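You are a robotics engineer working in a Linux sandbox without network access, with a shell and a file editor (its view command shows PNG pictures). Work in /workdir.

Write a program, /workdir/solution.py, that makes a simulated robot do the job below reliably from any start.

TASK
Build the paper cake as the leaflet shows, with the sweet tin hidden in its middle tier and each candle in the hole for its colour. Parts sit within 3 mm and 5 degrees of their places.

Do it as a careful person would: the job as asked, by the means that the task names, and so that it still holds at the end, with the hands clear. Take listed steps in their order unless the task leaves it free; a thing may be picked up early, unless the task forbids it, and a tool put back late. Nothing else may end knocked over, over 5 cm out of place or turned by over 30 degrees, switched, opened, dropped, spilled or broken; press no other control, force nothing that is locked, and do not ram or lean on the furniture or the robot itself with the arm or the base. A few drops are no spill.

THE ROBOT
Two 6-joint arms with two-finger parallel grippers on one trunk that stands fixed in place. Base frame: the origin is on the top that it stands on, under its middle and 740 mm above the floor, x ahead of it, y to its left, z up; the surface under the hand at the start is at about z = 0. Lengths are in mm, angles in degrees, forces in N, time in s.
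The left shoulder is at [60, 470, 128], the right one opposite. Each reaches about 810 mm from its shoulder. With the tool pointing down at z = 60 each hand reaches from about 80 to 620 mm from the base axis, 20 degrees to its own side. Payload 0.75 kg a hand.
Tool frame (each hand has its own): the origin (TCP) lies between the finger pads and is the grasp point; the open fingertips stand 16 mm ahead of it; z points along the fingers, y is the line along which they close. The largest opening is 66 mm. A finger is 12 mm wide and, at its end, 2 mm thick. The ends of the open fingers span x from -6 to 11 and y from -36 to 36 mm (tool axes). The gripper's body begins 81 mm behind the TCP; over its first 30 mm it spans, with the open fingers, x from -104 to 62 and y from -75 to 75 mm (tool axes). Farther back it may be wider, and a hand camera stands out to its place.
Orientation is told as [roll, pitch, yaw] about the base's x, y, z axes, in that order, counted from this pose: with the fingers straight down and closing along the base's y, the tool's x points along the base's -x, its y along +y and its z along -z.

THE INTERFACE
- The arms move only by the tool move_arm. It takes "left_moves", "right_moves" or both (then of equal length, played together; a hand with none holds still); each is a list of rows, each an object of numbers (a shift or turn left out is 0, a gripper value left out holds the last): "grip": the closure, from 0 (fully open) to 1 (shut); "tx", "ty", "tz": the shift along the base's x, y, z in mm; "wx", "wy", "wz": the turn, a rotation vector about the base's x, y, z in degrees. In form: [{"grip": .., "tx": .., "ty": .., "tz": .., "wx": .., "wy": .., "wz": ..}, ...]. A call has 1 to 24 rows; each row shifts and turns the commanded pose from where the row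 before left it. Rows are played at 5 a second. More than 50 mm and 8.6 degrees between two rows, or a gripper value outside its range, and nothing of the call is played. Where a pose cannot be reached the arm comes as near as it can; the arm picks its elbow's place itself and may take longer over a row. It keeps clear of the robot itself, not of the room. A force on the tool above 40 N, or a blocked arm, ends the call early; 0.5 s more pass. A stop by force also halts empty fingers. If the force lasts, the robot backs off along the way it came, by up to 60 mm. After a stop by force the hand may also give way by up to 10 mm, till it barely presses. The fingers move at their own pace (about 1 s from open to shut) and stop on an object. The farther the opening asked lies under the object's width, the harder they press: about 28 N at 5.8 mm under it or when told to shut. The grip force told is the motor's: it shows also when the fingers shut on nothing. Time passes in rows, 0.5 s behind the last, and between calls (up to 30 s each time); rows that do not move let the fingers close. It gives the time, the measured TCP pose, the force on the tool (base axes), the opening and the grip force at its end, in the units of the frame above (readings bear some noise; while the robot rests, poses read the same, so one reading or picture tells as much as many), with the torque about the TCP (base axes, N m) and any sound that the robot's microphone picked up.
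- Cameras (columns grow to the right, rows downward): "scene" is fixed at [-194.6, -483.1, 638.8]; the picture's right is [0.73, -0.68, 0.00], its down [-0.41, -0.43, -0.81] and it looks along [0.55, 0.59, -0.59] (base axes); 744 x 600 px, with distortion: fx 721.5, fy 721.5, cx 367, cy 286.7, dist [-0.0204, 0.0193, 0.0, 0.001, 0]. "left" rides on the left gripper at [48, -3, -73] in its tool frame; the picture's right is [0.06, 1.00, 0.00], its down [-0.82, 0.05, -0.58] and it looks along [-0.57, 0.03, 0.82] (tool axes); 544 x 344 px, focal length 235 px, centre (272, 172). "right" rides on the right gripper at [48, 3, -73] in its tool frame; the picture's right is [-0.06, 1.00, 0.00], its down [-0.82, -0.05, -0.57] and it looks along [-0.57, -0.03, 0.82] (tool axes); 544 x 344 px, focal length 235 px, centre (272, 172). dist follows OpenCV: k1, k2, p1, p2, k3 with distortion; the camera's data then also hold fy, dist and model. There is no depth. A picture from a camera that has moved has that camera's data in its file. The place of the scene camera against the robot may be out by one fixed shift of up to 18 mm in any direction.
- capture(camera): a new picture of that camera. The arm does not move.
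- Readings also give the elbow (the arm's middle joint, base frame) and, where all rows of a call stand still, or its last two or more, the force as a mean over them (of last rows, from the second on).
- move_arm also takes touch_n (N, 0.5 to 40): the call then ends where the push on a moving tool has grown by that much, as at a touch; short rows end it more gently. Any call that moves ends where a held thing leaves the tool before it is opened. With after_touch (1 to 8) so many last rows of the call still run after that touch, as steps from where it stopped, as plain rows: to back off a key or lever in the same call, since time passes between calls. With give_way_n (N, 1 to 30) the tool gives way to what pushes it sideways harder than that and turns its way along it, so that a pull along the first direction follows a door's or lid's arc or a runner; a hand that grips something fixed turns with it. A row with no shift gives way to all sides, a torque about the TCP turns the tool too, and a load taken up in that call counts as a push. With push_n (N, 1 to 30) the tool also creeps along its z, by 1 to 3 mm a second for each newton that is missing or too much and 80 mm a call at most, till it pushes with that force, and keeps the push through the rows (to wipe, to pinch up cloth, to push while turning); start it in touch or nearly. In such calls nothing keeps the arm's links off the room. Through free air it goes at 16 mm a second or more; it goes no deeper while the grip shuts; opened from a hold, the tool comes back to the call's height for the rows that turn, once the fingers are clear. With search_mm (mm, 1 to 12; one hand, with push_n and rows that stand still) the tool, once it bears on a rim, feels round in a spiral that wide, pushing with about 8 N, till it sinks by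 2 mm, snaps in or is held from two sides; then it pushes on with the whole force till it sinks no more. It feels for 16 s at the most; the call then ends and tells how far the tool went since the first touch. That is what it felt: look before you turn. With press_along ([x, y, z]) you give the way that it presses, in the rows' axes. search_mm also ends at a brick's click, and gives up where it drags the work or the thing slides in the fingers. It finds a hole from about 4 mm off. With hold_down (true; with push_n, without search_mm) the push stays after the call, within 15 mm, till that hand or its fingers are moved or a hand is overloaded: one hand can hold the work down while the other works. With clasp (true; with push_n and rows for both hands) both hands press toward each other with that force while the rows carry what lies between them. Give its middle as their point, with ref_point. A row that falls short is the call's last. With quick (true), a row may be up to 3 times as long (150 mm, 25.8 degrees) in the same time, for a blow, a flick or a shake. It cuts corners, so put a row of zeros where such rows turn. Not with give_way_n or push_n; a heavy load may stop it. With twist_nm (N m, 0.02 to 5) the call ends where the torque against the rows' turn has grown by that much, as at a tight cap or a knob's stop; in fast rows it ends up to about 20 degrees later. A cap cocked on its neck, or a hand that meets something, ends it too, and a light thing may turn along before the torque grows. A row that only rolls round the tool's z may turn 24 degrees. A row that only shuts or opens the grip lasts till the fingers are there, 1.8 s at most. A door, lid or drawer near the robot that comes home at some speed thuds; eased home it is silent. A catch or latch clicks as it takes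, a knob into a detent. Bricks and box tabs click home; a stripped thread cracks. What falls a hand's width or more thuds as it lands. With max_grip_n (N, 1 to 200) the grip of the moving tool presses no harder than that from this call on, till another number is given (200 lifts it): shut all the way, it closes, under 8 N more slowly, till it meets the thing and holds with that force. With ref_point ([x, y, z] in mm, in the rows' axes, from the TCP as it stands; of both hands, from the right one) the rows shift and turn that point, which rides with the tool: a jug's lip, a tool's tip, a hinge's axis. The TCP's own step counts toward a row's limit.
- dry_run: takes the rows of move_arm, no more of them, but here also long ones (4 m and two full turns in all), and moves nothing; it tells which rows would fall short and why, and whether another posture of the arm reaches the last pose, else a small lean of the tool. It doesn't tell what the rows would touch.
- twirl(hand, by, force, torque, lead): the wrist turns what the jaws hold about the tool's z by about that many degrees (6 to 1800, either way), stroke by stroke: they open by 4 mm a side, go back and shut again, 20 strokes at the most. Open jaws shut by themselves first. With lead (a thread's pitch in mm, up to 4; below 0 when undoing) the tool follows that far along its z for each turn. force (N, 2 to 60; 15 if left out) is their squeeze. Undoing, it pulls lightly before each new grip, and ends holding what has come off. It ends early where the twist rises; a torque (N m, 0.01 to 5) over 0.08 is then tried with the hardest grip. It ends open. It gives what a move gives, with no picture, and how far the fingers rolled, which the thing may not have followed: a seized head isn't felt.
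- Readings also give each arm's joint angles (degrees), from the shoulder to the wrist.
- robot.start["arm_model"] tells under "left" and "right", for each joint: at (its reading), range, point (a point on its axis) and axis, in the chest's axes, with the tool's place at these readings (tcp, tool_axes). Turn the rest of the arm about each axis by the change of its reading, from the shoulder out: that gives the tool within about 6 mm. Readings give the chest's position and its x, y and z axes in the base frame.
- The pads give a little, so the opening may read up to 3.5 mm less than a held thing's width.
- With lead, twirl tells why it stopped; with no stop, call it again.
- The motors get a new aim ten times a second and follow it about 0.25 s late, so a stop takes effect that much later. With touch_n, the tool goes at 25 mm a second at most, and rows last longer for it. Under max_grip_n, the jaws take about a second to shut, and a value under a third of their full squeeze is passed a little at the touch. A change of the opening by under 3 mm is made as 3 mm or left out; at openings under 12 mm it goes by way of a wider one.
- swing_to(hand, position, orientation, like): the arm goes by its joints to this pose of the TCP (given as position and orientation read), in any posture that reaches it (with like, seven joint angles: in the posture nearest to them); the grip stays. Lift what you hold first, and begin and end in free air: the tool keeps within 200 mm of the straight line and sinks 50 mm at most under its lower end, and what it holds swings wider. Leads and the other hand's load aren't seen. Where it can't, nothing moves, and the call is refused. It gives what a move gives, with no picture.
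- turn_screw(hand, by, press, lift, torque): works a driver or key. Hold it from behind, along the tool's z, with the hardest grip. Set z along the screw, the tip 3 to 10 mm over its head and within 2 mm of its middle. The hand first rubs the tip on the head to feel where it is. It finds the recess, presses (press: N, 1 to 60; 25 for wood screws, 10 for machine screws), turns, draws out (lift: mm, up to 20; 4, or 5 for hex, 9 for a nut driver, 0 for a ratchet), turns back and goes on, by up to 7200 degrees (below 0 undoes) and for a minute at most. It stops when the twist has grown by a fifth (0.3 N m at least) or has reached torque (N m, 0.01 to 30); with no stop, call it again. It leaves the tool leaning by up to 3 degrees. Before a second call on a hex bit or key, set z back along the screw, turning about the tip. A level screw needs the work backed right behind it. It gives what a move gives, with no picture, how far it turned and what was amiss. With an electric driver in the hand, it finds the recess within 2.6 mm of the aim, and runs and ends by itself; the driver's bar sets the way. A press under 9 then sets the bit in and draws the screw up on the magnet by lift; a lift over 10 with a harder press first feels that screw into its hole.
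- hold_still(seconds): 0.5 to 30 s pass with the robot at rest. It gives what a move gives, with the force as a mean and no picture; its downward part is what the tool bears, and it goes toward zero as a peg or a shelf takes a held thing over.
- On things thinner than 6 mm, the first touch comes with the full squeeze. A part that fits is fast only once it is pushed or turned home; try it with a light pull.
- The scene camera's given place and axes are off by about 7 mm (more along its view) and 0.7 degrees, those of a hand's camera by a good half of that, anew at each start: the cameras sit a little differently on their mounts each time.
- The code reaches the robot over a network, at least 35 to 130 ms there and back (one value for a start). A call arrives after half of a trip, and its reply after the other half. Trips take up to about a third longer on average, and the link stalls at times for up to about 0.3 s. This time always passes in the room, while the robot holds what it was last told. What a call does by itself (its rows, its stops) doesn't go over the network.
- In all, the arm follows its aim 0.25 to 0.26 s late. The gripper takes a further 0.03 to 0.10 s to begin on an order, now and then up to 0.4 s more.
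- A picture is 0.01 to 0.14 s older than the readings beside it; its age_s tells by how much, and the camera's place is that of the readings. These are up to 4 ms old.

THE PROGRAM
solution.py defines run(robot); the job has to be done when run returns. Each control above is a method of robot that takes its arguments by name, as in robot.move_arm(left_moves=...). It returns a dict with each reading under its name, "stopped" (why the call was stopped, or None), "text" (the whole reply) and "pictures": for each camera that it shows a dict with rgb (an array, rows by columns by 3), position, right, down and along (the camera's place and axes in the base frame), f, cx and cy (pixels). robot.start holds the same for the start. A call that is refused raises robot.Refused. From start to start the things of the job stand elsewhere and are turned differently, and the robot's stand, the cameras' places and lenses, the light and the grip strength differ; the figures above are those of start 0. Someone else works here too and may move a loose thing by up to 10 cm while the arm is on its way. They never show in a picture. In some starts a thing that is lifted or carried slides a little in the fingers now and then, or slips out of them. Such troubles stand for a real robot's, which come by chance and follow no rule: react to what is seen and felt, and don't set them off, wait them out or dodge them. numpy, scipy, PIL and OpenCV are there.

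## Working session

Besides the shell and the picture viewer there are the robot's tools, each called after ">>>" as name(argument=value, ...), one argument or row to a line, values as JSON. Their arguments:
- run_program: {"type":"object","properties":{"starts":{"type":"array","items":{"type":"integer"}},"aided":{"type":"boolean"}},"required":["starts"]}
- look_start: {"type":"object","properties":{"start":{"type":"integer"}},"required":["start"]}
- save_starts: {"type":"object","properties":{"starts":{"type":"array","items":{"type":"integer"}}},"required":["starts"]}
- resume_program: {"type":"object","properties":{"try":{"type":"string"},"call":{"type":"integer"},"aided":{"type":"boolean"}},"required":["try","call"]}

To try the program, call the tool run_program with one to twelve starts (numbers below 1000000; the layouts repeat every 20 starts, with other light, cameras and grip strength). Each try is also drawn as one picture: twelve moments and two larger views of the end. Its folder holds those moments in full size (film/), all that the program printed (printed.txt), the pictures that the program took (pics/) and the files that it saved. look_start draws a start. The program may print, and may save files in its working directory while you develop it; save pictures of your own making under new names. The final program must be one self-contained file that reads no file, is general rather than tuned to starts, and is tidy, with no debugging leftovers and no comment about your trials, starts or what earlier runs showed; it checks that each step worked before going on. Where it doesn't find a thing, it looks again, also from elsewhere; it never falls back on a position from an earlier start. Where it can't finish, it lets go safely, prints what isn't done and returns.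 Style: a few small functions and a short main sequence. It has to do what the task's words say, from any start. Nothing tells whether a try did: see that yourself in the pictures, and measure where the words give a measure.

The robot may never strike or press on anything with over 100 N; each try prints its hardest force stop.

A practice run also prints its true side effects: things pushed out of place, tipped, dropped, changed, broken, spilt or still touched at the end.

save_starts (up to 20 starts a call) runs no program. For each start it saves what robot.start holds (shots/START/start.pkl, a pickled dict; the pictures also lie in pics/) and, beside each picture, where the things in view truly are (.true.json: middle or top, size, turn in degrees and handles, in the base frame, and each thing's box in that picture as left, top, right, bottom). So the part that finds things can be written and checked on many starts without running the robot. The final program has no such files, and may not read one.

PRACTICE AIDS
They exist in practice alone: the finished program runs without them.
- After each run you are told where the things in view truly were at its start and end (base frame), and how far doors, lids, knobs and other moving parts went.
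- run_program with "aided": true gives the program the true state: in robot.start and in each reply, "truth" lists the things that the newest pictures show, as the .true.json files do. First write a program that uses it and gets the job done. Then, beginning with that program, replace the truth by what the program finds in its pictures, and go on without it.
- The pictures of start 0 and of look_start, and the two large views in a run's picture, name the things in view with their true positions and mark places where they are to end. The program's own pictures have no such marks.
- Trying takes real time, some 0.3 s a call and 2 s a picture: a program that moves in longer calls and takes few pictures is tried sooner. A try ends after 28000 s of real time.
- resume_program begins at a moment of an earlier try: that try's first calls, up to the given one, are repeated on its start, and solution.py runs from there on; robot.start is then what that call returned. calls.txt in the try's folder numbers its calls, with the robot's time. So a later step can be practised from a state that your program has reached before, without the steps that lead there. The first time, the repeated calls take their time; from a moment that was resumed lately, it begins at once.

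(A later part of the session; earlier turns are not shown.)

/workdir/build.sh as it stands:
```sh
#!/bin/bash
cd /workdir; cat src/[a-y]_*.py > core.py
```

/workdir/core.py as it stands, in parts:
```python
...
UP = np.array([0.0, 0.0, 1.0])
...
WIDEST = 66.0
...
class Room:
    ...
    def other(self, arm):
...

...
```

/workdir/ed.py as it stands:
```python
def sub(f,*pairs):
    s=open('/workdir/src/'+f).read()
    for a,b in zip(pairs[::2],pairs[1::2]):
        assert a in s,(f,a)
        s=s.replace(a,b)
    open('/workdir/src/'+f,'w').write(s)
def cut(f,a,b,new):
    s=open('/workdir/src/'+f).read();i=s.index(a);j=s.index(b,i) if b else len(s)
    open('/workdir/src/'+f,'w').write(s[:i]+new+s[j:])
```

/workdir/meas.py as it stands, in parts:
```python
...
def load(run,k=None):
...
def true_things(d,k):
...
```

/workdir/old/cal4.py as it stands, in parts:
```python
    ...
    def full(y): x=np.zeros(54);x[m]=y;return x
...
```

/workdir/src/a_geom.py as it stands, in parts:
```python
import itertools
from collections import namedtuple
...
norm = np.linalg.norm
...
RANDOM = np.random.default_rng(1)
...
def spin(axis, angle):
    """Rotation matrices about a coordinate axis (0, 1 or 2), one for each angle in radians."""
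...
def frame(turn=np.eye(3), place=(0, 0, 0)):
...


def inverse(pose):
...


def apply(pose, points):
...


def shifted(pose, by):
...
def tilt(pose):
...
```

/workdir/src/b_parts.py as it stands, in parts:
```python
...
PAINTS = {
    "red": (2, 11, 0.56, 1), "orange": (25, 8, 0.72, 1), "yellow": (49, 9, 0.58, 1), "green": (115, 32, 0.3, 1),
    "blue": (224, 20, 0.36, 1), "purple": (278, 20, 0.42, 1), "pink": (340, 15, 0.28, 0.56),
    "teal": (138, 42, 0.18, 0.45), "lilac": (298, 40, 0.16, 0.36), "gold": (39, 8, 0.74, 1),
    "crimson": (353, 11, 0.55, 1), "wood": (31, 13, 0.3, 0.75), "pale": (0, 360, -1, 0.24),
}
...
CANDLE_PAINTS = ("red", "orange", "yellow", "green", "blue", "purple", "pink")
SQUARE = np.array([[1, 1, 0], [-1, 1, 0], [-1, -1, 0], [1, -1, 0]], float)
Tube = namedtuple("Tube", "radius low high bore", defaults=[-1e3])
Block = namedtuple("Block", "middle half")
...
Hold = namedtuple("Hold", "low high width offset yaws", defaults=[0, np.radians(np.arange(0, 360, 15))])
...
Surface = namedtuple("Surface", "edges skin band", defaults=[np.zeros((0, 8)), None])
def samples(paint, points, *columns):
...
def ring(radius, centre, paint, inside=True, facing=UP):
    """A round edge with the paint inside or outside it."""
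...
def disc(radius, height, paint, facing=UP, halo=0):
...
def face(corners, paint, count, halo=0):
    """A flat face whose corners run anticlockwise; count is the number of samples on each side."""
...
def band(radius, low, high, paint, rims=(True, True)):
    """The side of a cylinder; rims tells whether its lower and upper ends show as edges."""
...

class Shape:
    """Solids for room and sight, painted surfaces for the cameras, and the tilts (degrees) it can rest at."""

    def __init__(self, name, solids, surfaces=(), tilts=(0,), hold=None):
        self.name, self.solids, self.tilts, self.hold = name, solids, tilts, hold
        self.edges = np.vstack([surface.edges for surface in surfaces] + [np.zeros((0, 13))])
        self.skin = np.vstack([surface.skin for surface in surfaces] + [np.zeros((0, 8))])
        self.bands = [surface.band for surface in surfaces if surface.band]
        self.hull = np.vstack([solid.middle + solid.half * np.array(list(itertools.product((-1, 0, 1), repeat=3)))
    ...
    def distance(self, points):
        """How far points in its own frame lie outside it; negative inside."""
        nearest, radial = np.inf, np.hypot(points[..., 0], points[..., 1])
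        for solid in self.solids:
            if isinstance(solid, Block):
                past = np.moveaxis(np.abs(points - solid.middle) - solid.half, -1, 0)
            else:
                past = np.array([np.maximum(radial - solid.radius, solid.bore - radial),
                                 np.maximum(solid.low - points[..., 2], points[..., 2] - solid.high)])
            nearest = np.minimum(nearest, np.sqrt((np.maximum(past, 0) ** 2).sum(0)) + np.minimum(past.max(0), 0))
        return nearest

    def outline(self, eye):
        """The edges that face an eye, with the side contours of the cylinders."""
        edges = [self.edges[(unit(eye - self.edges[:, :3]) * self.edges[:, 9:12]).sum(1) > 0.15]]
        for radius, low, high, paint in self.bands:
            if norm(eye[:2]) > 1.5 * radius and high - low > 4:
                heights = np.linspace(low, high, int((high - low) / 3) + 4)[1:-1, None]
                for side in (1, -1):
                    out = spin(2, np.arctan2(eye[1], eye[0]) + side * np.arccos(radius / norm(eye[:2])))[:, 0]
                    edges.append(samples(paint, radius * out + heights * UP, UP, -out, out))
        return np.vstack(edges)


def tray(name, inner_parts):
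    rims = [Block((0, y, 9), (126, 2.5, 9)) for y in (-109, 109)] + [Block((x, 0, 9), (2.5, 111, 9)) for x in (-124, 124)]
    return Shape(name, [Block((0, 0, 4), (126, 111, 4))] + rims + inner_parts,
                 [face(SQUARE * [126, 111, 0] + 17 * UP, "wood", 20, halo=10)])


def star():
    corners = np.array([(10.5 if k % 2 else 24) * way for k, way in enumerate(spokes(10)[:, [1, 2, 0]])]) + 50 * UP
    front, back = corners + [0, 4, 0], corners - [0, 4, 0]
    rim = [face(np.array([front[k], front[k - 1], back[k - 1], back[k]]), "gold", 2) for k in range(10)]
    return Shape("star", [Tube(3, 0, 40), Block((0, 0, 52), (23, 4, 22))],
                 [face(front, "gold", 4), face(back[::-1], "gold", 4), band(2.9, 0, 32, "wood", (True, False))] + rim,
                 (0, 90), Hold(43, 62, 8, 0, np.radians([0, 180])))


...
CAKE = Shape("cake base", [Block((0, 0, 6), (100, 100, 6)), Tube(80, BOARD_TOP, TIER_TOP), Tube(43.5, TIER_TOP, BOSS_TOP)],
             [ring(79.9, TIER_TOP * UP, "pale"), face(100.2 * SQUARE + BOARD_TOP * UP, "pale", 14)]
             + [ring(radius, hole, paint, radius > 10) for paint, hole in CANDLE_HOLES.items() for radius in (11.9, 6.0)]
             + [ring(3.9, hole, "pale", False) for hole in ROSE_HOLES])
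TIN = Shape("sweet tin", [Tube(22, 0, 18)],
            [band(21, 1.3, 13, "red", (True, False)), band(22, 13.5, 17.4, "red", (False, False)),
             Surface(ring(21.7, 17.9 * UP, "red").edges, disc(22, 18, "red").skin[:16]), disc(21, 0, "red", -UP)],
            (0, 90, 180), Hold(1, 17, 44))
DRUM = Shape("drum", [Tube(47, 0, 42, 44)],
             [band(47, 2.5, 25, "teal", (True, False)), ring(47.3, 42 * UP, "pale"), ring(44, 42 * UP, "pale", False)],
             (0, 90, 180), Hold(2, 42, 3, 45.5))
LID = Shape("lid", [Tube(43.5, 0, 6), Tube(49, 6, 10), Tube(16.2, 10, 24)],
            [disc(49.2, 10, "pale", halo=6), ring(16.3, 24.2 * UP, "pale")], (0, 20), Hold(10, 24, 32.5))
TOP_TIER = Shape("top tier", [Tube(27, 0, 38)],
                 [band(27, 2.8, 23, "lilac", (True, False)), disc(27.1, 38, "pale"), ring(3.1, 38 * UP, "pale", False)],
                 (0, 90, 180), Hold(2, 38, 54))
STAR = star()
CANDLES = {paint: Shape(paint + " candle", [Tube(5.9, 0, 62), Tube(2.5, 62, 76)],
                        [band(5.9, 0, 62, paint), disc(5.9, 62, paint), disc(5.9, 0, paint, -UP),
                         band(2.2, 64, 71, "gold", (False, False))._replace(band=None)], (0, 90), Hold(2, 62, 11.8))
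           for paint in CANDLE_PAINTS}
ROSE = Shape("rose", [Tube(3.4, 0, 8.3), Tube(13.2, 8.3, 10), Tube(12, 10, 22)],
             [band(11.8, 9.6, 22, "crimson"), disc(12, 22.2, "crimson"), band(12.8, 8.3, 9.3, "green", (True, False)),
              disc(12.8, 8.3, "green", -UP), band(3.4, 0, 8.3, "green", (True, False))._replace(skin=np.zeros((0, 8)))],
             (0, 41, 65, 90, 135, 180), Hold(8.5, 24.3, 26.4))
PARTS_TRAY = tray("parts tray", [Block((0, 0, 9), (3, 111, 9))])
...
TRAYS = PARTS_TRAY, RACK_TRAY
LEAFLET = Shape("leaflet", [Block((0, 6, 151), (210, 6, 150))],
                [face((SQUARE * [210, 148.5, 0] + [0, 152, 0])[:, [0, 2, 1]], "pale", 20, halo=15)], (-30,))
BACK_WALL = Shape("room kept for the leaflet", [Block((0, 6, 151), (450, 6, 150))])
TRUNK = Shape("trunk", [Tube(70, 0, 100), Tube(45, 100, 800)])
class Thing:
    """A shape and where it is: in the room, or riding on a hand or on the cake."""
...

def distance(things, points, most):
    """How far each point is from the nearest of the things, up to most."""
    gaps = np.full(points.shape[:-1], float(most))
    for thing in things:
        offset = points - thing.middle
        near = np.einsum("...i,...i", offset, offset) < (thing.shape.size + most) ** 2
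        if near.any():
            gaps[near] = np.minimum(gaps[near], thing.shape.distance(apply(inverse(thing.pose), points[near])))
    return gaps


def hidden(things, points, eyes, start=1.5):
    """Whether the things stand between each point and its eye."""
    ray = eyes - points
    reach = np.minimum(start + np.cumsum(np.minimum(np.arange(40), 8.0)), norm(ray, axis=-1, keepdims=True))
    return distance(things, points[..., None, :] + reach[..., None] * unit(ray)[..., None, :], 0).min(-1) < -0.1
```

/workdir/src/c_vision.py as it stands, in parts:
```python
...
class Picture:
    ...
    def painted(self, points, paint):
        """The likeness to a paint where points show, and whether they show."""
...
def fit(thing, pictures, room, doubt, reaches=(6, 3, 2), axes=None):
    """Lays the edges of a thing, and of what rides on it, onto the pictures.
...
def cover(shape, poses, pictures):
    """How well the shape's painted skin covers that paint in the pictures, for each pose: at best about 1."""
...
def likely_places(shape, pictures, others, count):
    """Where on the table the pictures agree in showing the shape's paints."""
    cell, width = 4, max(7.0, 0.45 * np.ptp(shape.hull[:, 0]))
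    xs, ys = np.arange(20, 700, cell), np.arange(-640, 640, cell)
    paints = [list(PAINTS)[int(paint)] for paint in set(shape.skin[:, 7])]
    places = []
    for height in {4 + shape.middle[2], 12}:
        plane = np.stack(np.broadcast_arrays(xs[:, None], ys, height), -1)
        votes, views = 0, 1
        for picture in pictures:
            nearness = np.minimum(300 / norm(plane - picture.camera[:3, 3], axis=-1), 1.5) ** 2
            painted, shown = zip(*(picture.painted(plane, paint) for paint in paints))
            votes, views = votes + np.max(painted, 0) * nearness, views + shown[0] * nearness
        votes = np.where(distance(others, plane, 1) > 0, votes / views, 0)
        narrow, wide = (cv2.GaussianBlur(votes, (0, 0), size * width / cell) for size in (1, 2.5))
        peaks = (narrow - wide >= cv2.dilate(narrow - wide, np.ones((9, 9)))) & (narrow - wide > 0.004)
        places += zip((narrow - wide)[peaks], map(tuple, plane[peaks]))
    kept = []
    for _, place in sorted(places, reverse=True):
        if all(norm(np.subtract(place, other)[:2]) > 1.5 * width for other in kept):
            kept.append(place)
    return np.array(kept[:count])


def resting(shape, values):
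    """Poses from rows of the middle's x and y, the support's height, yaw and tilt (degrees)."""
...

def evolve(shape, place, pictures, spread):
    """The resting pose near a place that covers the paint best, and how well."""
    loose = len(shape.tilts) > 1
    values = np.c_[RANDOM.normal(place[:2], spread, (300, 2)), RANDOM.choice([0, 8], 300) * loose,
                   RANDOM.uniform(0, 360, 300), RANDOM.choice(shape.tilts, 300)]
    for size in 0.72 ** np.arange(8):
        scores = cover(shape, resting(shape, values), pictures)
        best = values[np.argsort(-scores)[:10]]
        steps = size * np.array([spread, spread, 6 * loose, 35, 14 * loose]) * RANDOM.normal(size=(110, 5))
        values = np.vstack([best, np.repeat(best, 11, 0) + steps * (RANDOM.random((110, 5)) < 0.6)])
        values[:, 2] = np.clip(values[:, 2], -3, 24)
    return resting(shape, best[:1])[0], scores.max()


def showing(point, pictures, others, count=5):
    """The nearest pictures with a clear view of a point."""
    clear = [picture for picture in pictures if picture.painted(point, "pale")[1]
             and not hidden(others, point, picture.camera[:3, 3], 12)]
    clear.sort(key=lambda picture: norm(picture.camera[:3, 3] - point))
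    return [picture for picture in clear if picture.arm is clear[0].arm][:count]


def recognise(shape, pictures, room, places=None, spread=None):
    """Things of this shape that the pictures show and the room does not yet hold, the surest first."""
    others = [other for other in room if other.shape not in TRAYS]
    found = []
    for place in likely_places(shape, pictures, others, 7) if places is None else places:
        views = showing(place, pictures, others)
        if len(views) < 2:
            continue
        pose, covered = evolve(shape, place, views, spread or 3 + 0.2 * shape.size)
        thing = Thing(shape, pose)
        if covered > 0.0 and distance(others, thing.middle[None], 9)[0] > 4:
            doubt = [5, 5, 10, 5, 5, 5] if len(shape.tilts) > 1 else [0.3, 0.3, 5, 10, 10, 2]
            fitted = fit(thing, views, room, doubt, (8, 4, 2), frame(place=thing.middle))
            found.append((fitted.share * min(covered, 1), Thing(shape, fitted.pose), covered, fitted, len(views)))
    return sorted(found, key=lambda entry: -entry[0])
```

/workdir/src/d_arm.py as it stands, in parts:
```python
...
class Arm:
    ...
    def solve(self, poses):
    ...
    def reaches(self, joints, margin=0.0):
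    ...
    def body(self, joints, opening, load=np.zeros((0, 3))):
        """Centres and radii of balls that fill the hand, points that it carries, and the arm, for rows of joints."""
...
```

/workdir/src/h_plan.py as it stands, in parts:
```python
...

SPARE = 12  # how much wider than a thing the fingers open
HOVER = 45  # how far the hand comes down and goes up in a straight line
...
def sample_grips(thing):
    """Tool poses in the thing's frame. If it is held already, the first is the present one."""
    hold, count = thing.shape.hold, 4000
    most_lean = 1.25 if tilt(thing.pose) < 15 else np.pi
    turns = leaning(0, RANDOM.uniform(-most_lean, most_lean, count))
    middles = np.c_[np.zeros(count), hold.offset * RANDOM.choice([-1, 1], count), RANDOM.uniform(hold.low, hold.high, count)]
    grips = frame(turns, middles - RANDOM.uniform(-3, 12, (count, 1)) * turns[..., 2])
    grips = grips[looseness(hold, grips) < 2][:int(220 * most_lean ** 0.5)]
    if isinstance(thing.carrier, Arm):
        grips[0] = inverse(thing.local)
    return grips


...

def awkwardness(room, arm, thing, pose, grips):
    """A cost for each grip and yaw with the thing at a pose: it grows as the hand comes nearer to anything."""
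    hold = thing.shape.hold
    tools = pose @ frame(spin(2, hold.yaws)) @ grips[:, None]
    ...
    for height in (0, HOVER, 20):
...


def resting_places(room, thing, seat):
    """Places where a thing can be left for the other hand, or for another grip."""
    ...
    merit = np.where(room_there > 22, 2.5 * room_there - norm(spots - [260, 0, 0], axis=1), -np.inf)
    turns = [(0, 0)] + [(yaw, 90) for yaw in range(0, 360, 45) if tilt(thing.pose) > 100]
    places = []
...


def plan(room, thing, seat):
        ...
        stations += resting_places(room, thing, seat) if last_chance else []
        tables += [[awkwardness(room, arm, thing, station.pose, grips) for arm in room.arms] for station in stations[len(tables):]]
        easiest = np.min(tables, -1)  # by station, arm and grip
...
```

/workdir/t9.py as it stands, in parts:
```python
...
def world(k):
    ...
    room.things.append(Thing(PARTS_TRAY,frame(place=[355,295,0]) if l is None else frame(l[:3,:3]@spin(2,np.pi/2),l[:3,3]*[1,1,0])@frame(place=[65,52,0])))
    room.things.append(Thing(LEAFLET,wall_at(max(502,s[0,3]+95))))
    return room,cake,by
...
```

```bash
cd /workdir && python - <<'E'
from ed import *
cut('h_plan.py',"def awkwardness","def resting_places",'''def awkwardness(room, arm, thing, pose, grips, spare):
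    """A cost for each grip and yaw with the thing at a pose: it grows as the hand comes nearer to anything."""
    hold = thing.shape.hold
    tools = pose @ frame(spin(2, hold.yaws)) @ grips[:, None]
    others = [other for other in room.things if other is not thing]
    opening = min(hold.width + spare, WIDEST)
    ease = np.where(tools[..., 2, 2] < -0.3, 2.5, 0)
    keep = ease > 0
    tips = apply(tools[keep], [[x, side * (opening / 2 + 1), 15] for x in (-4, 4) for side in (1, -1)])
    ease[keep] *= np.minimum(distance(others, tips, 3), tips[..., 2]).min(1) > 1.5
    for height in (0, HOVER, 20):
        keep = ease > 0.3
        ease[keep] *= arm.reaches(arm.solve(shifted(tools[keep], height * UP)), 0.05)
        keep = ease > 0.3
        joints = arm.solve(shifted(tools[keep], height * UP))
        centres, radii = arm.body(joints, opening)
        clear = (distance([Thing(thing.shape, pose)], centres, 50) - radii).min(1) > 1.5
        gaps = room.gaps(arm, joints, opening, others, alone=True)
        ease[keep] = np.minimum(ease[keep], clear * (gaps / (2.5 + 0.3 * radii)).min(1))
    return np.where(ease > 0.3, (0.8 / np.maximum(ease, 0.3)) ** 2 + 0.6 * (1 + tools[..., 2, 2]), np.inf)


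''')
sub('h_plan.py',"[:int(220 * most_lean ** 0.5)]","[:int(190 * most_lean ** 1.5)]",
"awkwardness(room, arm, thing, station.pose, grips) for arm in room.arms] for station in stations[len(tables):]]","awkwardness(room, arm, thing, station.pose, grips, LET_GO if station is seat else SPARE) for arm in room.arms]\n                   for station in stations[len(tables):]]",
"SPARE = 12  # how much wider than a thing the fingers open","SPARE, LET_GO = 10, 6  # how much wider than a thing the fingers open to take it and to leave it")
cut('b_parts.py',"def distance(things","def hidden",'''def distance(things, points, most):
    """How far each point is from the nearest of the things, up to most."""
    flat = points.reshape(-1, 3)
    gaps, squares = np.full(len(flat), float(most)), np.einsum("ij,ij->i", flat, flat)
    for thing in things:
        middle = thing.middle
        near = np.flatnonzero(squares - flat @ (2 * middle) < (thing.shape.size + most) ** 2 - middle @ middle)
        if len(near):
            gaps[near] = np.minimum(gaps[near], thing.shape.distance(apply(inverse(thing.pose), flat[near])))
    return gaps.reshape(points.shape[:-1])


''')
E
./build.sh; export OMP_NUM_THREADS=1 OPENBLAS_NUM_THREADS=1; python -m cProfile -s tottime t9.py 0 4 | head -52 | cut -c1-150 | grep -v '^$'
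```

```text
0 [400.  44.  34.] -95.0
  sweet  t0 0s  | l lean-3 z21 [0.3 0.3 1. ]
  drum   t0 0s  | l lean1 z31 [0.1 0.1 0.2]
  lid    t0 0s  | l lean13 z28 [0.1 0.1 1.1]
  top ti t0 1s  | l lean-5 z23 [0.1 0.1 0.1]
  star   t0 0s  | r lean-31 z51 [0.2 0.2 0.3]
  red ca t0 2s  | r lean-1 z43 [0.1 0.1 0.1] via [240. -33.] | l lean-26 z44 [0.2 0.2 0.1]
  orange t0 2s  | r lean4 z42 [0.1 0.1 0.1] via [234.  77.] | l lean-29 z43 [0.2 0.2 0.1]
  yellow t0 1s  | l lean-35 z43 [0.2 0.2 0.1]
  green  t0 1s  | r lean-53 z62 [0.4 1.  0.7]
  blue c t0 1s  | r lean-38 z41 [0.2 0.2 0.2]
  purple t0 1s  | r lean-29 z39 [0.2 0.2 0.1]
  pink c t0 1s  | r lean-28 z44 [0.2 0.2 0.1]
  rose   t180 3s  NOWAY
  rose   t64 2s  | r lean-47 z22 [0.6 0.4 0.5] via [213.  76.] | l lean-17 z28 [0.1 0.5 0.9]
  rose   t0 0s  | l lean30 z28 [0.2 0.5 0.9]
4 [304.  50.  34.] 175.0
  sweet  t0 0s  | l lean-0 z21 [0.2 0.2 1. ]
  drum   t0 0s  | l lean10 z31 [0.1 0.1 0.2]
  lid    t0 0s  | l lean3 z28 [0.1 0.1 1. ]
  top ti t0 1s  | l lean2 z25 [0.1 0.1 0.1]
  star   t0 0s  | r lean18 z53 [0.1 0.1 0.3] via [304.  50.] | l lean-1 z54 [0.1 0.1 0.3]
  red ca t0 1s  | r lean-24 z45 [0.2 0.2 0.1] via [136.   2.] | l lean28 z43 [0.2 0.2 0.1]
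  orange t0 1s  | r lean-46 z48 [0.3 0.4 0.3]
  yellow t0 1s  | r lean-21 z37 [0.2 0.2 0.1]
  green  t0 1s  | r lean-18 z48 [0.1 0.1 0.1]
  blue c t0 1s  | r lean-17 z46 [0.1 0.2 0.1]
  purple t0 1s  | r lean24 z65 [0.2 1.4 1. ]
  pink c t0 1s  | l lean-50 z50 [0.4 0.6 0.3]
  rose   t0 0s  | r lean13 z28 [0.1 0.6 0.9]
  rose   t0 0s  | r lean17 z29 [0.1 0.4 1.1]
  rose   t90 1s  | r lean-49 z16 [6.3 3.  0.7] via [129. -86.] | l lean38 z28 [0.4 0.4 1. ]
         2385027 function calls (2368404 primitive calls) in 23.883 seconds
   Ordered by: internal time
   ncalls  tottime  percall  cumtime  percall filename:lineno(function)
    57630    8.490    0.000    8.490    0.000 {method 'reduce' of 'numpy.ufunc' objects}
     9759    5.191    0.001   13.630    0.001 core.py:195(distance)
    36818    2.777    0.000    2.846    0.000 core.py:44(apply)
     1925    2.747    0.001   18.631    0.010 core.py:289(distance)
      274    0.451    0.002   23.000    0.084 core.py:932(awkwardness)
     1925    0.400    0.000    0.400    0.000 {built-in method numpy._core._multiarray_umath.c_einsum}
    17235    0.389    0.000    0.417    0.000 core.py:22(spin)
     1644    0.350    0.000    2.428    0.001 core.py:596(body)
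     1648    0.297    0.000    0.579    0.000 core.py:90(backward)
    21779    0.251    0.000    0.251    0.000 {method 'nonzero' of 'numpy.ndarray' objects}
     1648    0.216    0.000    0.506    0.000 core.py:80(forward)
      822    0.147    0.000   17.584    0.021 core.py:714(gaps)
30238/30194    0.142    0.000    0.144    0.000 {built-in method numpy.array}
    21885    0.116    0.000    0.241    0.000 core.py:33(frame)
     3292    0.076    0.000    0.104    0.000 core.py:53(to_pose)
```

```bash
cd /workdir && python - <<'E'
from ed import *
cut('b_parts.py',"        nearest, radial = np.inf","    def outline",'''        x, y, z = np.ascontiguousarray(points.T)
        nearest, radial = np.inf, np.sqrt(x * x + y * y)
        for solid in self.solids:
            if isinstance(solid, Block):
                past = [np.abs(values - middle) - half for values, middle, half in zip((x, y, z), *solid)]
            else:
                past = [np.maximum(radial - solid.radius, solid.bore - radial), np.maximum(solid.low - z, z - solid.high)]
            outside = np.sqrt(sum(np.maximum(values, 0) ** 2 for values in past))
            nearest = np.minimum(nearest, outside + np.minimum(functools.reduce(np.maximum, past), 0))
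        return nearest

''')
sub('a_geom.py',"import itertools","import functools\nimport itertools")
sub('h_plan.py',"turns = [(0, 0)] + [(yaw, 90) for yaw in range(0, 360, 45) if tilt(thing.pose) > 100]",
"turns = [(0, 0)] + [(yaw, 90) for yaw in range(0, 360, 45) if tilt(thing.pose) > 30] + [(0, 180)] * int(tilt(thing.pose) > 135)")
cut('c_vision.py',"def evolve(","def showing",'''def evolve(shape, place, pictures, spread):
    """The resting pose near a place that covers the paint best."""
    loose, level = len(shape.tilts) > 1, max(place[2] - shape.middle[2], 0)
    values = np.c_[RANDOM.normal(place[:2], spread, (400, 2)), RANDOM.choice([0, 8, level], 400) * loose,
                   RANDOM.uniform(0, 360, 400), RANDOM.choice(shape.tilts, 400)]
    for size in 0.72 ** np.arange(9):
        best = values[np.argsort(-cover(shape, resting(shape, values), pictures))[:10]]
        steps = size * np.array([spread, spread, 6 * loose, 35, 14 * loose]) * RANDOM.normal(size=(110, 5))
        values = np.vstack([best, np.repeat(best, 11, 0) + steps * (RANDOM.random((110, 5)) < 0.6)])
        values[:, 2] = np.maximum(values[:, 2], -3)
    return resting(shape, best[:1])[0]


''')
cut('c_vision.py',"def recognise(",None,'''Find = namedtuple("Find", "score pose covered share")


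def assess(shape, pose, pictures, room):
    """Refines a guessed pose and tells how well the pictures bear it out."""
    doubt = [6, 6, 10, 5, 5, 5] if len(shape.tilts) > 1 else [0.3, 0.3, 5, 10, 10, 2]
    fitted = fit(Thing(shape, pose), pictures, room, doubt, (8, 4, 2), frame(place=apply(pose, shape.middle)))
    covered = cover(shape, fitted.pose[None], pictures)[0]
    return Find(fitted.share * np.clip(covered, 0, 1), fitted.pose, covered, fitted.share)


def recognise(shape, pictures, room, places=None, spread=None):
    """Things of this shape that the pictures show and the room does not yet hold, the surest first."""
    others = [other for other in room if other.shape not in TRAYS]
    found = []
    for place in likely_places(shape, pictures, others, 7) if places is None else places:
        views = showing(place, pictures, others)
        if len(views) > 1:
            pose = evolve(shape, place, views, spread or 3 + 0.2 * shape.size)
            if distance(others, apply(pose, [shape.middle]), 9)[0] > 4:
                found.append(assess(shape, pose, views, room))
    return sorted(found, key=lambda find: -find.score)
''')
E
./build.sh; cat > t5.py <<'E'
from meas import *
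import time
for run in sys.argv[1:]:
    d,A,P=load('runs/'+run);k=int(run.split('start')[-1]);TT=true_things(d,k)
    ps=[p for p in P if p.e['tag'] in('survey','tour')]
    room=[Thing(CAKE,d['cake'])];t0=time.time()
    def show(sh,F):
        c=[t for t in TT if t.shape is sh]
        print('  ',sh.name[:7],len(c),' | '.join(f"{min([norm(t.c-apply(f.pose,sh.middle)) for t in c]+[999]):.0f}mm t{tilt(f.pose):.0f} c{f.covered:.2f} s{f.share:.2f}" for f in F[:6 if sh is ROSE else 2]))
    print(run)
    F=recognise(LEAFLET,ps,room,[np.array([600,y,130.]) for y in (-50,50)],30);room.append(Thing(LEAFLET,F[0].pose));show(LEAFLET,F)
    F=recognise(PARTS_TRAY,ps,room);room+=[Thing(PARTS_TRAY,f.pose) for f in F[:2]];print([(f.pose[:2,3].round(),f.score.round(2)) for f in F[:3]])
    for sh in [DRUM,TOP_TIER,LID,TIN,STAR,*CANDLES.values(),ROSE]:
        F=recognise(sh,ps,room);show(sh,F)
        if F: room.append(Thing(sh,F[0].pose))
    print(time.time()-t0)
E
python t5.py 007_start10 008_start12 & python t5.py 008_start27 008_start11 >/tmp/o2; wait; cat /tmp/o2
```

```text
007_start10
   leaflet 0 999mm t30 c0.93 s0.91 | 999mm t30 c0.73 s0.94
[(array([ 316., -216.]), np.float64(0.69)), (array([293., 295.]), np.float64(0.39))]
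   drum 1 10mm t178 c0.33 s0.27 | 214mm t32 c0.00 s0.04
   top tie 1 1mm t1 c0.86 s0.81 | 114mm t2 c0.52 s0.19
   lid 1 1mm t0 c2.34 s0.89 | 237mm t9 c0.84 s0.21
   sweet t 1 1mm t1 c0.32 s0.82 | 578mm t90 c-0.01 s0.28
   star 1 1mm t0 c0.59 s0.58 | 230mm t37 c-0.06 s0.14
   red can 1 14mm t1 c0.14 s0.51 | 221mm t99 c0.18 s0.28
   orange  1 14mm t1 c0.22 s0.51 | 13mm t1 c0.21 s0.51
   yellow  1 1mm t0 c0.13 s0.64 | 4mm t2 c0.14 s0.52
   green c 1 8mm t4 c0.22 s0.52 | 4mm t10 c0.09 s0.47
   blue ca 1 15mm t1 c0.14 s0.47 | 8mm t1 c0.09 s0.42
   purple  1 11mm t4 c0.01 s0.42 | 154mm t44 c-0.25 s0.00
   pink ca 1 14mm t1 c0.06 s0.49 | 13mm t1 c0.04 s0.49
   rose 3 2mm t37 c0.68 s0.43 | 3mm t2 c0.56 s0.53 | 2mm t6 c0.59 s0.43 | 146mm t27 c0.48 s0.35 | 255mm t40 c-0.45 s0.00 | 291mm t86 c-0.17 s0.00
22.11888861656189
008_start12
   leaflet 0 999mm t30 c0.63 s0.62 | 999mm t30 c0.39 s0.29
[(array([ 374., -213.]), np.float64(0.81)), (array([359., 320.]), np.float64(0.73))]
   drum 1 3mm t0 c0.44 s0.86 | 407mm t77 c-0.09 s0.04
   top tie 1 5mm t0 c1.30 s0.82 | 123mm t17 c0.62 s0.13
   lid 1 3mm t1 c2.88 s0.62 | 457mm t59 c1.14 s0.29
   sweet t 1 4mm t1 c0.58 s0.78 | 598mm t41 c0.02 s0.20
   star 1 165mm t6 c-0.01 s0.29 | 609mm t18 c-0.09 s0.16
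   red can 1 9mm t2 c0.33 s0.45 | 211mm t97 c0.26 s0.30
   orange  1 14mm t0 c0.18 s0.56 | 127mm t88 c-0.26 s0.30
   yellow  1 4mm t1 c0.26 s0.57 | 193mm t2 c-0.25 s0.08
   green c 1 16mm t7 c0.23 s0.49 | 15mm t0 c0.16 s0.54
   blue ca 1 14mm t0 c0.13 s0.46 | 91mm t62 c-0.20 s0.00
   purple  1 12mm t5 c0.20 s0.46 | 165mm t129 c-0.26 s0.00
   pink ca 1 7mm t0 c0.02 s0.49 | 191mm t132 c-0.27 s0.00
   rose 4 3mm t177 c0.62 s0.67 | 4mm t33 c0.67 s0.41 | 4mm t6 c0.60 s0.44 | 6mm t40 c0.66 s0.35 | 148mm t85 c-0.03 s0.15 | 343mm t49 c-0.28 s0.00
19.287692546844482
008_start27
   leaflet 0 999mm t30 c0.57 s0.34 | 999mm t29 c0.43 s0.26
[(array([ 369., -217.]), np.float64(0.5)), (array([403., 281.]), np.float64(0.28))]
   drum 1 2mm t0 c0.28 s0.83 | 494mm t69 c0.00 s0.03
   top tie 1 3mm t0 c1.06 s0.84 | 404mm t3 c0.38 s0.15
   lid 1 3mm t0 c2.18 s0.91 | 376mm t55 c1.15 s0.22
   sweet t 1 4mm t0 c0.74 s0.95 | 557mm t15 c-0.21 s0.08
   star 1 117mm t35 c-0.03 s0.19 | 619mm t17 c-0.05 s0.25
   red can 1 14mm t0 c0.38 s0.54 | 270mm t77 c0.25 s0.36
   orange  1 4mm t1 c0.37 s0.60 | 48mm t39 c0.01 s0.23
   yellow  1 3mm t1 c0.20 s0.61 | 3mm t1 c0.20 s0.59
   green c 1 5mm t1 c0.38 s0.53 | 14mm t1 c0.36 s0.54
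   blue ca 1 14mm t1 c0.29 s0.50 | 4mm t0 c0.16 s0.57
   purple  1 16mm t0 c0.19 s0.51 | 8mm t12 c0.17 s0.48
   pink ca 1 14mm t0 c0.19 s0.50 | 232mm t22 c0.03 s0.56
   rose 3 4mm t178 c0.80 s0.66 | 60mm t86 c0.56 s0.62 | 3mm t4 c0.59 s0.47 | 3mm t39 c0.57 s0.31 | 162mm t108 c-0.11 s0.12
21.281664848327637
008_start11
   leaflet 0 999mm t30 c0.70 s0.21 | 999mm t30 c0.57 s0.22
[(array([ 367., -208.]), np.float64(0.67)), (array([430., 289.]), np.float64(0.31))]
   drum 1 0mm t0 c0.24 s0.87 | 162mm t11 c-0.08 s0.12
   top tie 1 0mm t0 c1.18 s0.86 | 114mm t7 c0.46 s0.14
   lid 1 1mm t0 c2.46 s0.93 | 367mm t66 c0.95 s0.22
   sweet t 1 1mm t0 c0.40 s0.82 | 582mm t65 c0.05 s0.21
   star 1 208mm t32 c0.03 s0.11 | 715mm t46 c-0.18 s0.22
   red can 1 6mm t0 c0.29 s0.49 | 233mm t90 c0.26 s0.28
   orange  1 9mm t1 c0.22 s0.54 | 10mm t1 c0.18 s0.50
   yellow  1 1mm t1 c0.24 s0.65 | 6mm t5 c0.27 s0.56
   green c 1 1mm t0 c0.21 s0.65 | 1mm t0 c0.19 s0.66
   blue ca 1 8mm t0 c0.10 s0.48 | 109mm t63 c-0.25 s0.00
   purple  1 13mm t7 c0.13 s0.45 | 7mm t0 c0.03 s0.44
   pink ca 1 14mm t0 c0.15 s0.54 | 172mm t62 c-0.25 s0.00
   rose 3 2mm t36 c0.65 s0.52 | 2mm t7 c0.59 s0.47 | 2mm t1 c0.58 s0.47 | 46mm t20 c0.53 s0.28 | 356mm t135 c-0.14 s0.00
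21.00212574005127
```

```bash
cd /workdir && python - <<'E'
from ed import *
cut('b_parts.py',"CANDLES = {","ROSE =",'''CANDLES = {paint: candle(paint) for paint in CANDLE_PAINTS}
''')
sub('b_parts.py',"def star():",'''def candle(paint):
    """Its foot may be sunk in a hole, so only its edges count there."""
    beyond = band(5.9, 64, 80, paint).skin * [1, 1, 1, 1, 1, 1, -0.5, 1]
    return Shape(paint + " candle", [Tube(5.9, 0, 62), Tube(2.5, 62, 76)],
                 [band(5.9, 0, 62, paint)._replace(skin=band(5.9, 14, 62, paint).skin), disc(5.9, 62, paint),
                  Surface(ring(5.9, 0 * UP, paint, True, -UP).edges, beyond),
                  band(2.2, 64, 72, "gold", (False, False))._replace(band=None)], (0, 90), Hold(2, 62, 11.8))


def star():''',
'''band(2.9, 0, 32, "wood", (True, False))] + rim''','''stalk(2.9, 32, "wood")] + rim''',
'''band(3.4, 0, 8.3, "green", (True, False))._replace(skin=np.zeros((0, 8)))''','''stalk(3.4, 8.3, "green")''',
'''class Shape:''','''def stalk(radius, length, paint):
    return band(radius, 0, length, paint, (True, False))._replace(skin=np.zeros((0, 8)))


class Shape:''')
cut('b_parts.py',"LEAFLET = ","BACK_WALL","")
sub('c_vision.py','''    paints = [list(PAINTS)[int(paint)] for paint in set(shape.skin[:, 7])]
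''','''    main = shape.skin[(shape.skin[:, 7] == shape.skin[0, 7]) & (shape.skin[:, 6] > 0)]
''','{4 + shape.middle[2], 12}','{6 + main[:, 2].mean(), 12}',
'''            painted, shown = zip(*(picture.painted(plane, paint) for paint in paints))
            votes, views = votes + np.max(painted, 0) * nearness, views + shown[0] * nearness''','''            painted, shown = picture.painted(plane, list(PAINTS)[int(main[0, 7])])
            votes, views = votes + painted * nearness, views + shown * nearness''',
'''def evolve(shape, place, pictures, spread):
    """The resting pose near a place that covers the paint best."""
    loose, level = len(shape.tilts) > 1, max(place[2] - shape.middle[2], 0)
''','''def evolve(shape, place, pictures, tilts):
    """The resting pose near a place that covers the paint best."""
    loose, level, spread = len(shape.tilts) > 1, max(place[2] - shape.middle[2], 0), 3 + 0.2 * shape.size
''','RANDOM.choice(shape.tilts, 400)','RANDOM.choice(tilts, 400)','14 * loose]','14 * (len(tilts) > 1)]')
cut('c_vision.py',"def recognise(",None,'''def identify(shape, place, pictures, room):
    """The best account of a shape near a place, standing upright or lying in any way."""
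    return max((assess(shape, evolve(shape, place, pictures, tilts), pictures, room) for tilts in ((0,), shape.tilts)),
               key=lambda find: find.score)


def recognise(shape, pictures, room):
    """Things of this shape that the pictures show and the room does not yet hold, the surest first."""
    others = [other for other in room if other.shape not in TRAYS]
    found = []
    for place in likely_places(shape, pictures, others, 6):
        views = showing(place, pictures, others, int(4 + shape.size / 20))
        if len(views) > 1:
            found.append(identify(shape, place, views, room))
    return sorted((find for find in found if distance(others, apply(find.pose, [shape.middle]), 9)[0] > 4),
                  key=lambda find: -find.score)
''')
E
./build.sh; sed -i '/LEAFLET/d' t5.py; sed -i 's/room.things.append(Thing(LEAFLET,/room.things.append(Thing(BACK_WALL,/' t9.py
sed -i 's/print(\[(f.pose\[:2,3\].round(),f.score.round(2)) for f in F\[:3\]\])/print([(f.pose[:2,3].round(),round(np.degrees(np.arctan2(*f.pose[1::-1,0]))%180),float(f.share.__round__(2))) for f in F[:3]])/; s/\[DRUM,TOP_TIER,LID,TIN,STAR,\*CANDLES.values(),ROSE\]/[DRUM,TOP_TIER,LID,TIN,STAR,ROSE,*CANDLES.values()]/' t5.py
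export OMP_NUM_THREADS=1 OPENBLAS_NUM_THREADS=1; python t5.py 007_start10 008_start12 & python t5.py 008_start27 008_start11 >/tmp/o2; wait; cat /tmp/o2
```

```text
007_start10
[(array([ 316., -216.]), 0, 0.71), (array([294., 301.]), 90, 0.36)]
   drum 1 1mm t0 c0.31 s0.84 | 142mm t7 c-0.03 s0.03
   top tie 1 1mm t1 c0.87 s0.84 | 377mm t13 c0.34 s0.20
   lid 1 1mm t0 c2.26 s0.88 | 364mm t42 c0.76 s0.20
   sweet t 1 1mm t1 c0.32 s0.86 | 588mm t14 c-0.10 s0.12
   star 1 1mm t0 c0.55 s0.58 | 1mm t0 c0.52 s0.61
   rose 3 147mm t6 c0.60 s0.61 | 3mm t2 c0.58 s0.62 | 2mm t6 c0.61 s0.46 | 2mm t38 c0.70 s0.36 | 122mm t4 c-0.47 s0.11
   red can 1 6mm t1 c0.30 s0.45 | 197mm t106 c0.26 s0.30
   orange  1 1mm t0 c0.39 s0.61 | 1mm t1 c0.37 s0.60
   yellow  1 1mm t0 c0.32 s0.63 | 1mm t0 c0.29 s0.67
   green c 1 1mm t1 c0.35 s0.59 | 1mm t0 c0.34 s0.60
   blue ca 1 1mm t1 c0.35 s0.58 | 1mm t1 c0.24 s0.52
   purple  1 12mm t4 c0.11 s0.39 | 7mm t1 c0.10 s0.40
   pink ca 1 3mm t2 c0.19 s0.56 | 6mm t0 c0.15 s0.59
27.32566237449646
008_start12
[(array([ 374., -213.]), 1, 0.81), (array([355., 321.]), 169, 0.73)]
   drum 1 3mm t0 c0.46 s0.83 | 385mm t14 c-0.30 s0.03
   top tie 1 5mm t0 c1.16 s0.83 | 403mm t63 c0.91 s0.21
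   lid 1 3mm t0 c2.94 s0.89 | 458mm t60 c1.18 s0.33
   sweet t 1 4mm t1 c0.63 s0.79 | 589mm t16 c-0.05 s0.14
   star 1 4mm t1 c0.44 s0.51 | 4mm t1 c0.44 s0.49
   rose 4 3mm t178 c0.67 s0.67 | 4mm t21 c0.72 s0.52 | 4mm t2 c0.58 s0.54 | 4mm t33 c0.70 s0.45 | 135mm t13 c-0.15 s0.10
   red can 1 2mm t1 c0.51 s0.57 | 210mm t97 c0.30 s0.28
   orange  1 6mm t0 c0.50 s0.58 | 5mm t0 c0.49 s0.56
   yellow  1 2mm t0 c0.44 s0.72 | 2mm t0 c0.44 s0.71
   green c 1 8mm t5 c0.41 s0.50 | 3mm t2 c0.29 s0.51
   blue ca 1 4mm t0 c0.42 s0.62 | 4mm t0 c0.34 s0.66
   purple  1 2mm t0 c0.35 s0.61 | 2mm t0 c0.27 s0.65
   pink ca 1 2mm t0 c0.22 s0.64 | 119mm t0 c-0.18 s0.00
23.46715497970581
008_start27
[(array([ 369., -218.]), 176, 0.53), (array([400., 300.]), 81, 0.2)]
   drum 1 2mm t0 c0.34 s0.81 | 448mm t9 c-0.09 s0.04
   top tie 1 3mm t0 c1.06 s0.84 | 533mm t93 c0.62 s0.15
   lid 1 3mm t0 c2.16 s0.90 | 370mm t60 c1.17 s0.22
   sweet t 1 4mm t0 c0.75 s0.93 | 563mm t11 c-0.43 s0.10
   star 1 4mm t0 c0.68 s0.60 | 4mm t0 c0.60 s0.52
   rose 3 4mm t178 c0.79 s0.70 | 4mm t178 c0.74 s0.69 | 60mm t87 c0.55 s0.59 | 3mm t3 c0.59 s0.49 | 3mm t38 c0.60 s0.29
   red can 1 2mm t1 c0.66 s0.64 | 269mm t99 c0.38 s0.26
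   orange  1 4mm t1 c0.62 s0.64 | 7mm t0 c0.06 s0.23
   yellow  1 3mm t1 c0.40 s0.63 | 3mm t1 c0.34 s0.60
   green c 1 3mm t1 c0.62 s0.63 | 3mm t0 c0.59 s0.63
   blue ca 1 4mm t0 c0.46 s0.58 | 4mm t0 c0.42 s0.55
   purple  1 2mm t1 c0.28 s0.54 | 2mm t1 c0.27 s0.50
   pink ca 1 3mm t1 c0.44 s0.64 | 246mm t0 c-0.17 s0.00
26.074794054031372
008_start11
[(array([ 366., -210.]), 0, 0.69), (array([379., 303.]), 90, 0.26)]
   drum 1 1mm t0 c0.28 s0.87 | 196mm t6 c-0.05 s0.17
   top tie 1 0mm t0 c1.19 s0.86 | 379mm t64 c0.72 s0.13
   lid 1 1mm t0 c2.33 s0.96 | 276mm t53 c1.26 s0.36
   sweet t 1 1mm t0 c0.40 s0.82 | 528mm t78 c0.09 s0.25
   star 1 1mm t0 c0.37 s0.47 | 1mm t0 c0.37 s0.46
   rose 3 2mm t8 c0.59 s0.58 | 2mm t1 c0.62 s0.49 | 6mm t12 c0.60 s0.40 | 48mm t8 c0.54 s0.43 | 241mm t5 c-0.29 s0.11 | 117mm t10 c-0.41 s0.14
   red can 1 0mm t0 c0.43 s0.57 | 208mm t129 c0.36 s0.23
   orange  1 1mm t0 c0.41 s0.66 | 1mm t0 c0.33 s0.66
   yellow  1 1mm t0 c0.42 s0.72 | 1mm t0 c0.34 s0.66
   green c 1 1mm t0 c0.53 s0.64 | 1mm t0 c0.52 s0.64
   blue ca 1 1mm t0 c0.29 s0.58 | 1mm t0 c0.25 s0.60
   purple  1 1mm t0 c0.20 s0.47 | 1mm t1 c0.17 s0.45
   pink ca 1 1mm t0 c0.31 s0.67 | 7mm t0 c0.25 s0.54
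24.64265489578247
```

```bash
cd /workdir && python - <<'E'
from ed import *
cut('b_parts.py',"def tray(","def candle",'''def tray(name, inner_parts):
    """Things stand in it, so only its border counts: wood inside and none outside."""
    rims = [Block((0, y, 9), (126, 2.5, 9)) for y in (-109, 109)] + [Block((x, 0, 9), (2.5, 111, 9)) for x in (-124, 124)]
    edges = face(SQUARE * [126, 111, 0] + 17 * UP, "wood", 20).edges
    border = [samples("wood", edges[::2, :3] + inward * edges[::2, 6:9], UP, [np.sign(inward)]) for inward in (-25, -8, 4, 16)]
    return Shape(name, [Block((0, 0, 4), (126, 111, 4))] + rims + inner_parts, [Surface(edges, np.vstack(border[::-1]))])


''')
E
./build.sh; cat > t10.py <<'E'
from meas import *
ims=[]
for run in sys.argv[1:]:
    d,A,P=load('runs/'+run);k=int(run.split('start')[-1]);TT=true_things(d,k)
    ps=[p for p in P if p.e['tag'] in('survey','tour')]
    room=[Thing(CAKE,d['cake'])]+TT
    F=recognise(PARTS_TRAY,ps,room[:1]);print(run,[(f.pose[:2,3].round(),round(np.degrees(np.arctan2(*f.pose[1::-1,0]))%180),float(f.share.__round__(2)),float(f.covered.round(2))) for f in F[:3]],[t.t['yaw'] for t in TT if t.shape is LID])
E
export OMP_NUM_THREADS=1 OPENBLAS_NUM_THREADS=1; python t10.py 007_start10 008_start12 008_start13 006_start{0,1,2,3} & python t10.py 008_start27 008_start11 006_start{4,5,6,8,9} >/tmp/o2; wait; cat /tmp/o2
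```

```text
007_start10 [(array([ 316., -216.]), 180, 0.7, 2.47), (array([313., 302.]), 0, 0.69, 1.65)] [-90.0]
008_start12 [(array([ 375., -213.]), 1, 0.84, 1.75), (array([359., 320.]), 169, 0.81, 1.47)] [-101.0]
008_start13 [(array([ 366., -222.]), 179, 0.74, 1.45), (array([361., 289.]), 174, 0.57, 1.89)] [-95.0]
006_start0 [(array([ 357., -225.]), 179, 0.63, 2.72), (array([356., 306.]), 175, 0.48, 2.06)] [-95.0]
006_start1 [(array([ 366., -229.]), 177, 0.58, 2.32), (array([367., 301.]), 179, 0.55, 2.18)] [-90.0]
006_start2 [(array([ 369., -232.]), 3, 0.66, 2.97), (array([346., 325.]), 2, 0.49, 2.18)] [-88.0]
006_start3 [(array([ 372., -227.]), 174, 0.67, 2.78), (array([359., 319.]), 176, 0.53, 2.87)] [-93.0]
008_start27 [(array([ 364., -221.]), 176, 0.64, 1.34), (array([356., 293.]), 174, 0.55, 1.55)] [-96.0]
008_start11 [(array([ 366., -210.]), 0, 0.67, 2.25), (array([353., 291.]), 2, 0.51, 1.78)] [-87.0]
006_start4 [(array([ 360., -221.]), 0, 0.65, 3.06), (array([351., 301.]), 4, 0.61, 2.64)] [-87.0]
006_start5 [(array([ 323., -270.]), 5, 0.68, 2.32), (array([312., 265.]), 167, 0.59, 1.95)] [-103.0]
006_start6 [(array([ 365., -228.]), 177, 0.63, 2.69), (array([368., 303.]), 180, 0.48, 1.95)] [-90.0]
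006_start8 [(array([ 361., -219.]), 179, 0.66, 2.65), (array([359., 304.]), 172, 0.51, 2.14)] [-97.0]
006_start9 [(array([ 312., -276.]), 178, 0.66, 3.04), (array([324., 271.]), 174, 0.53, 2.23)] [-95.0]
```

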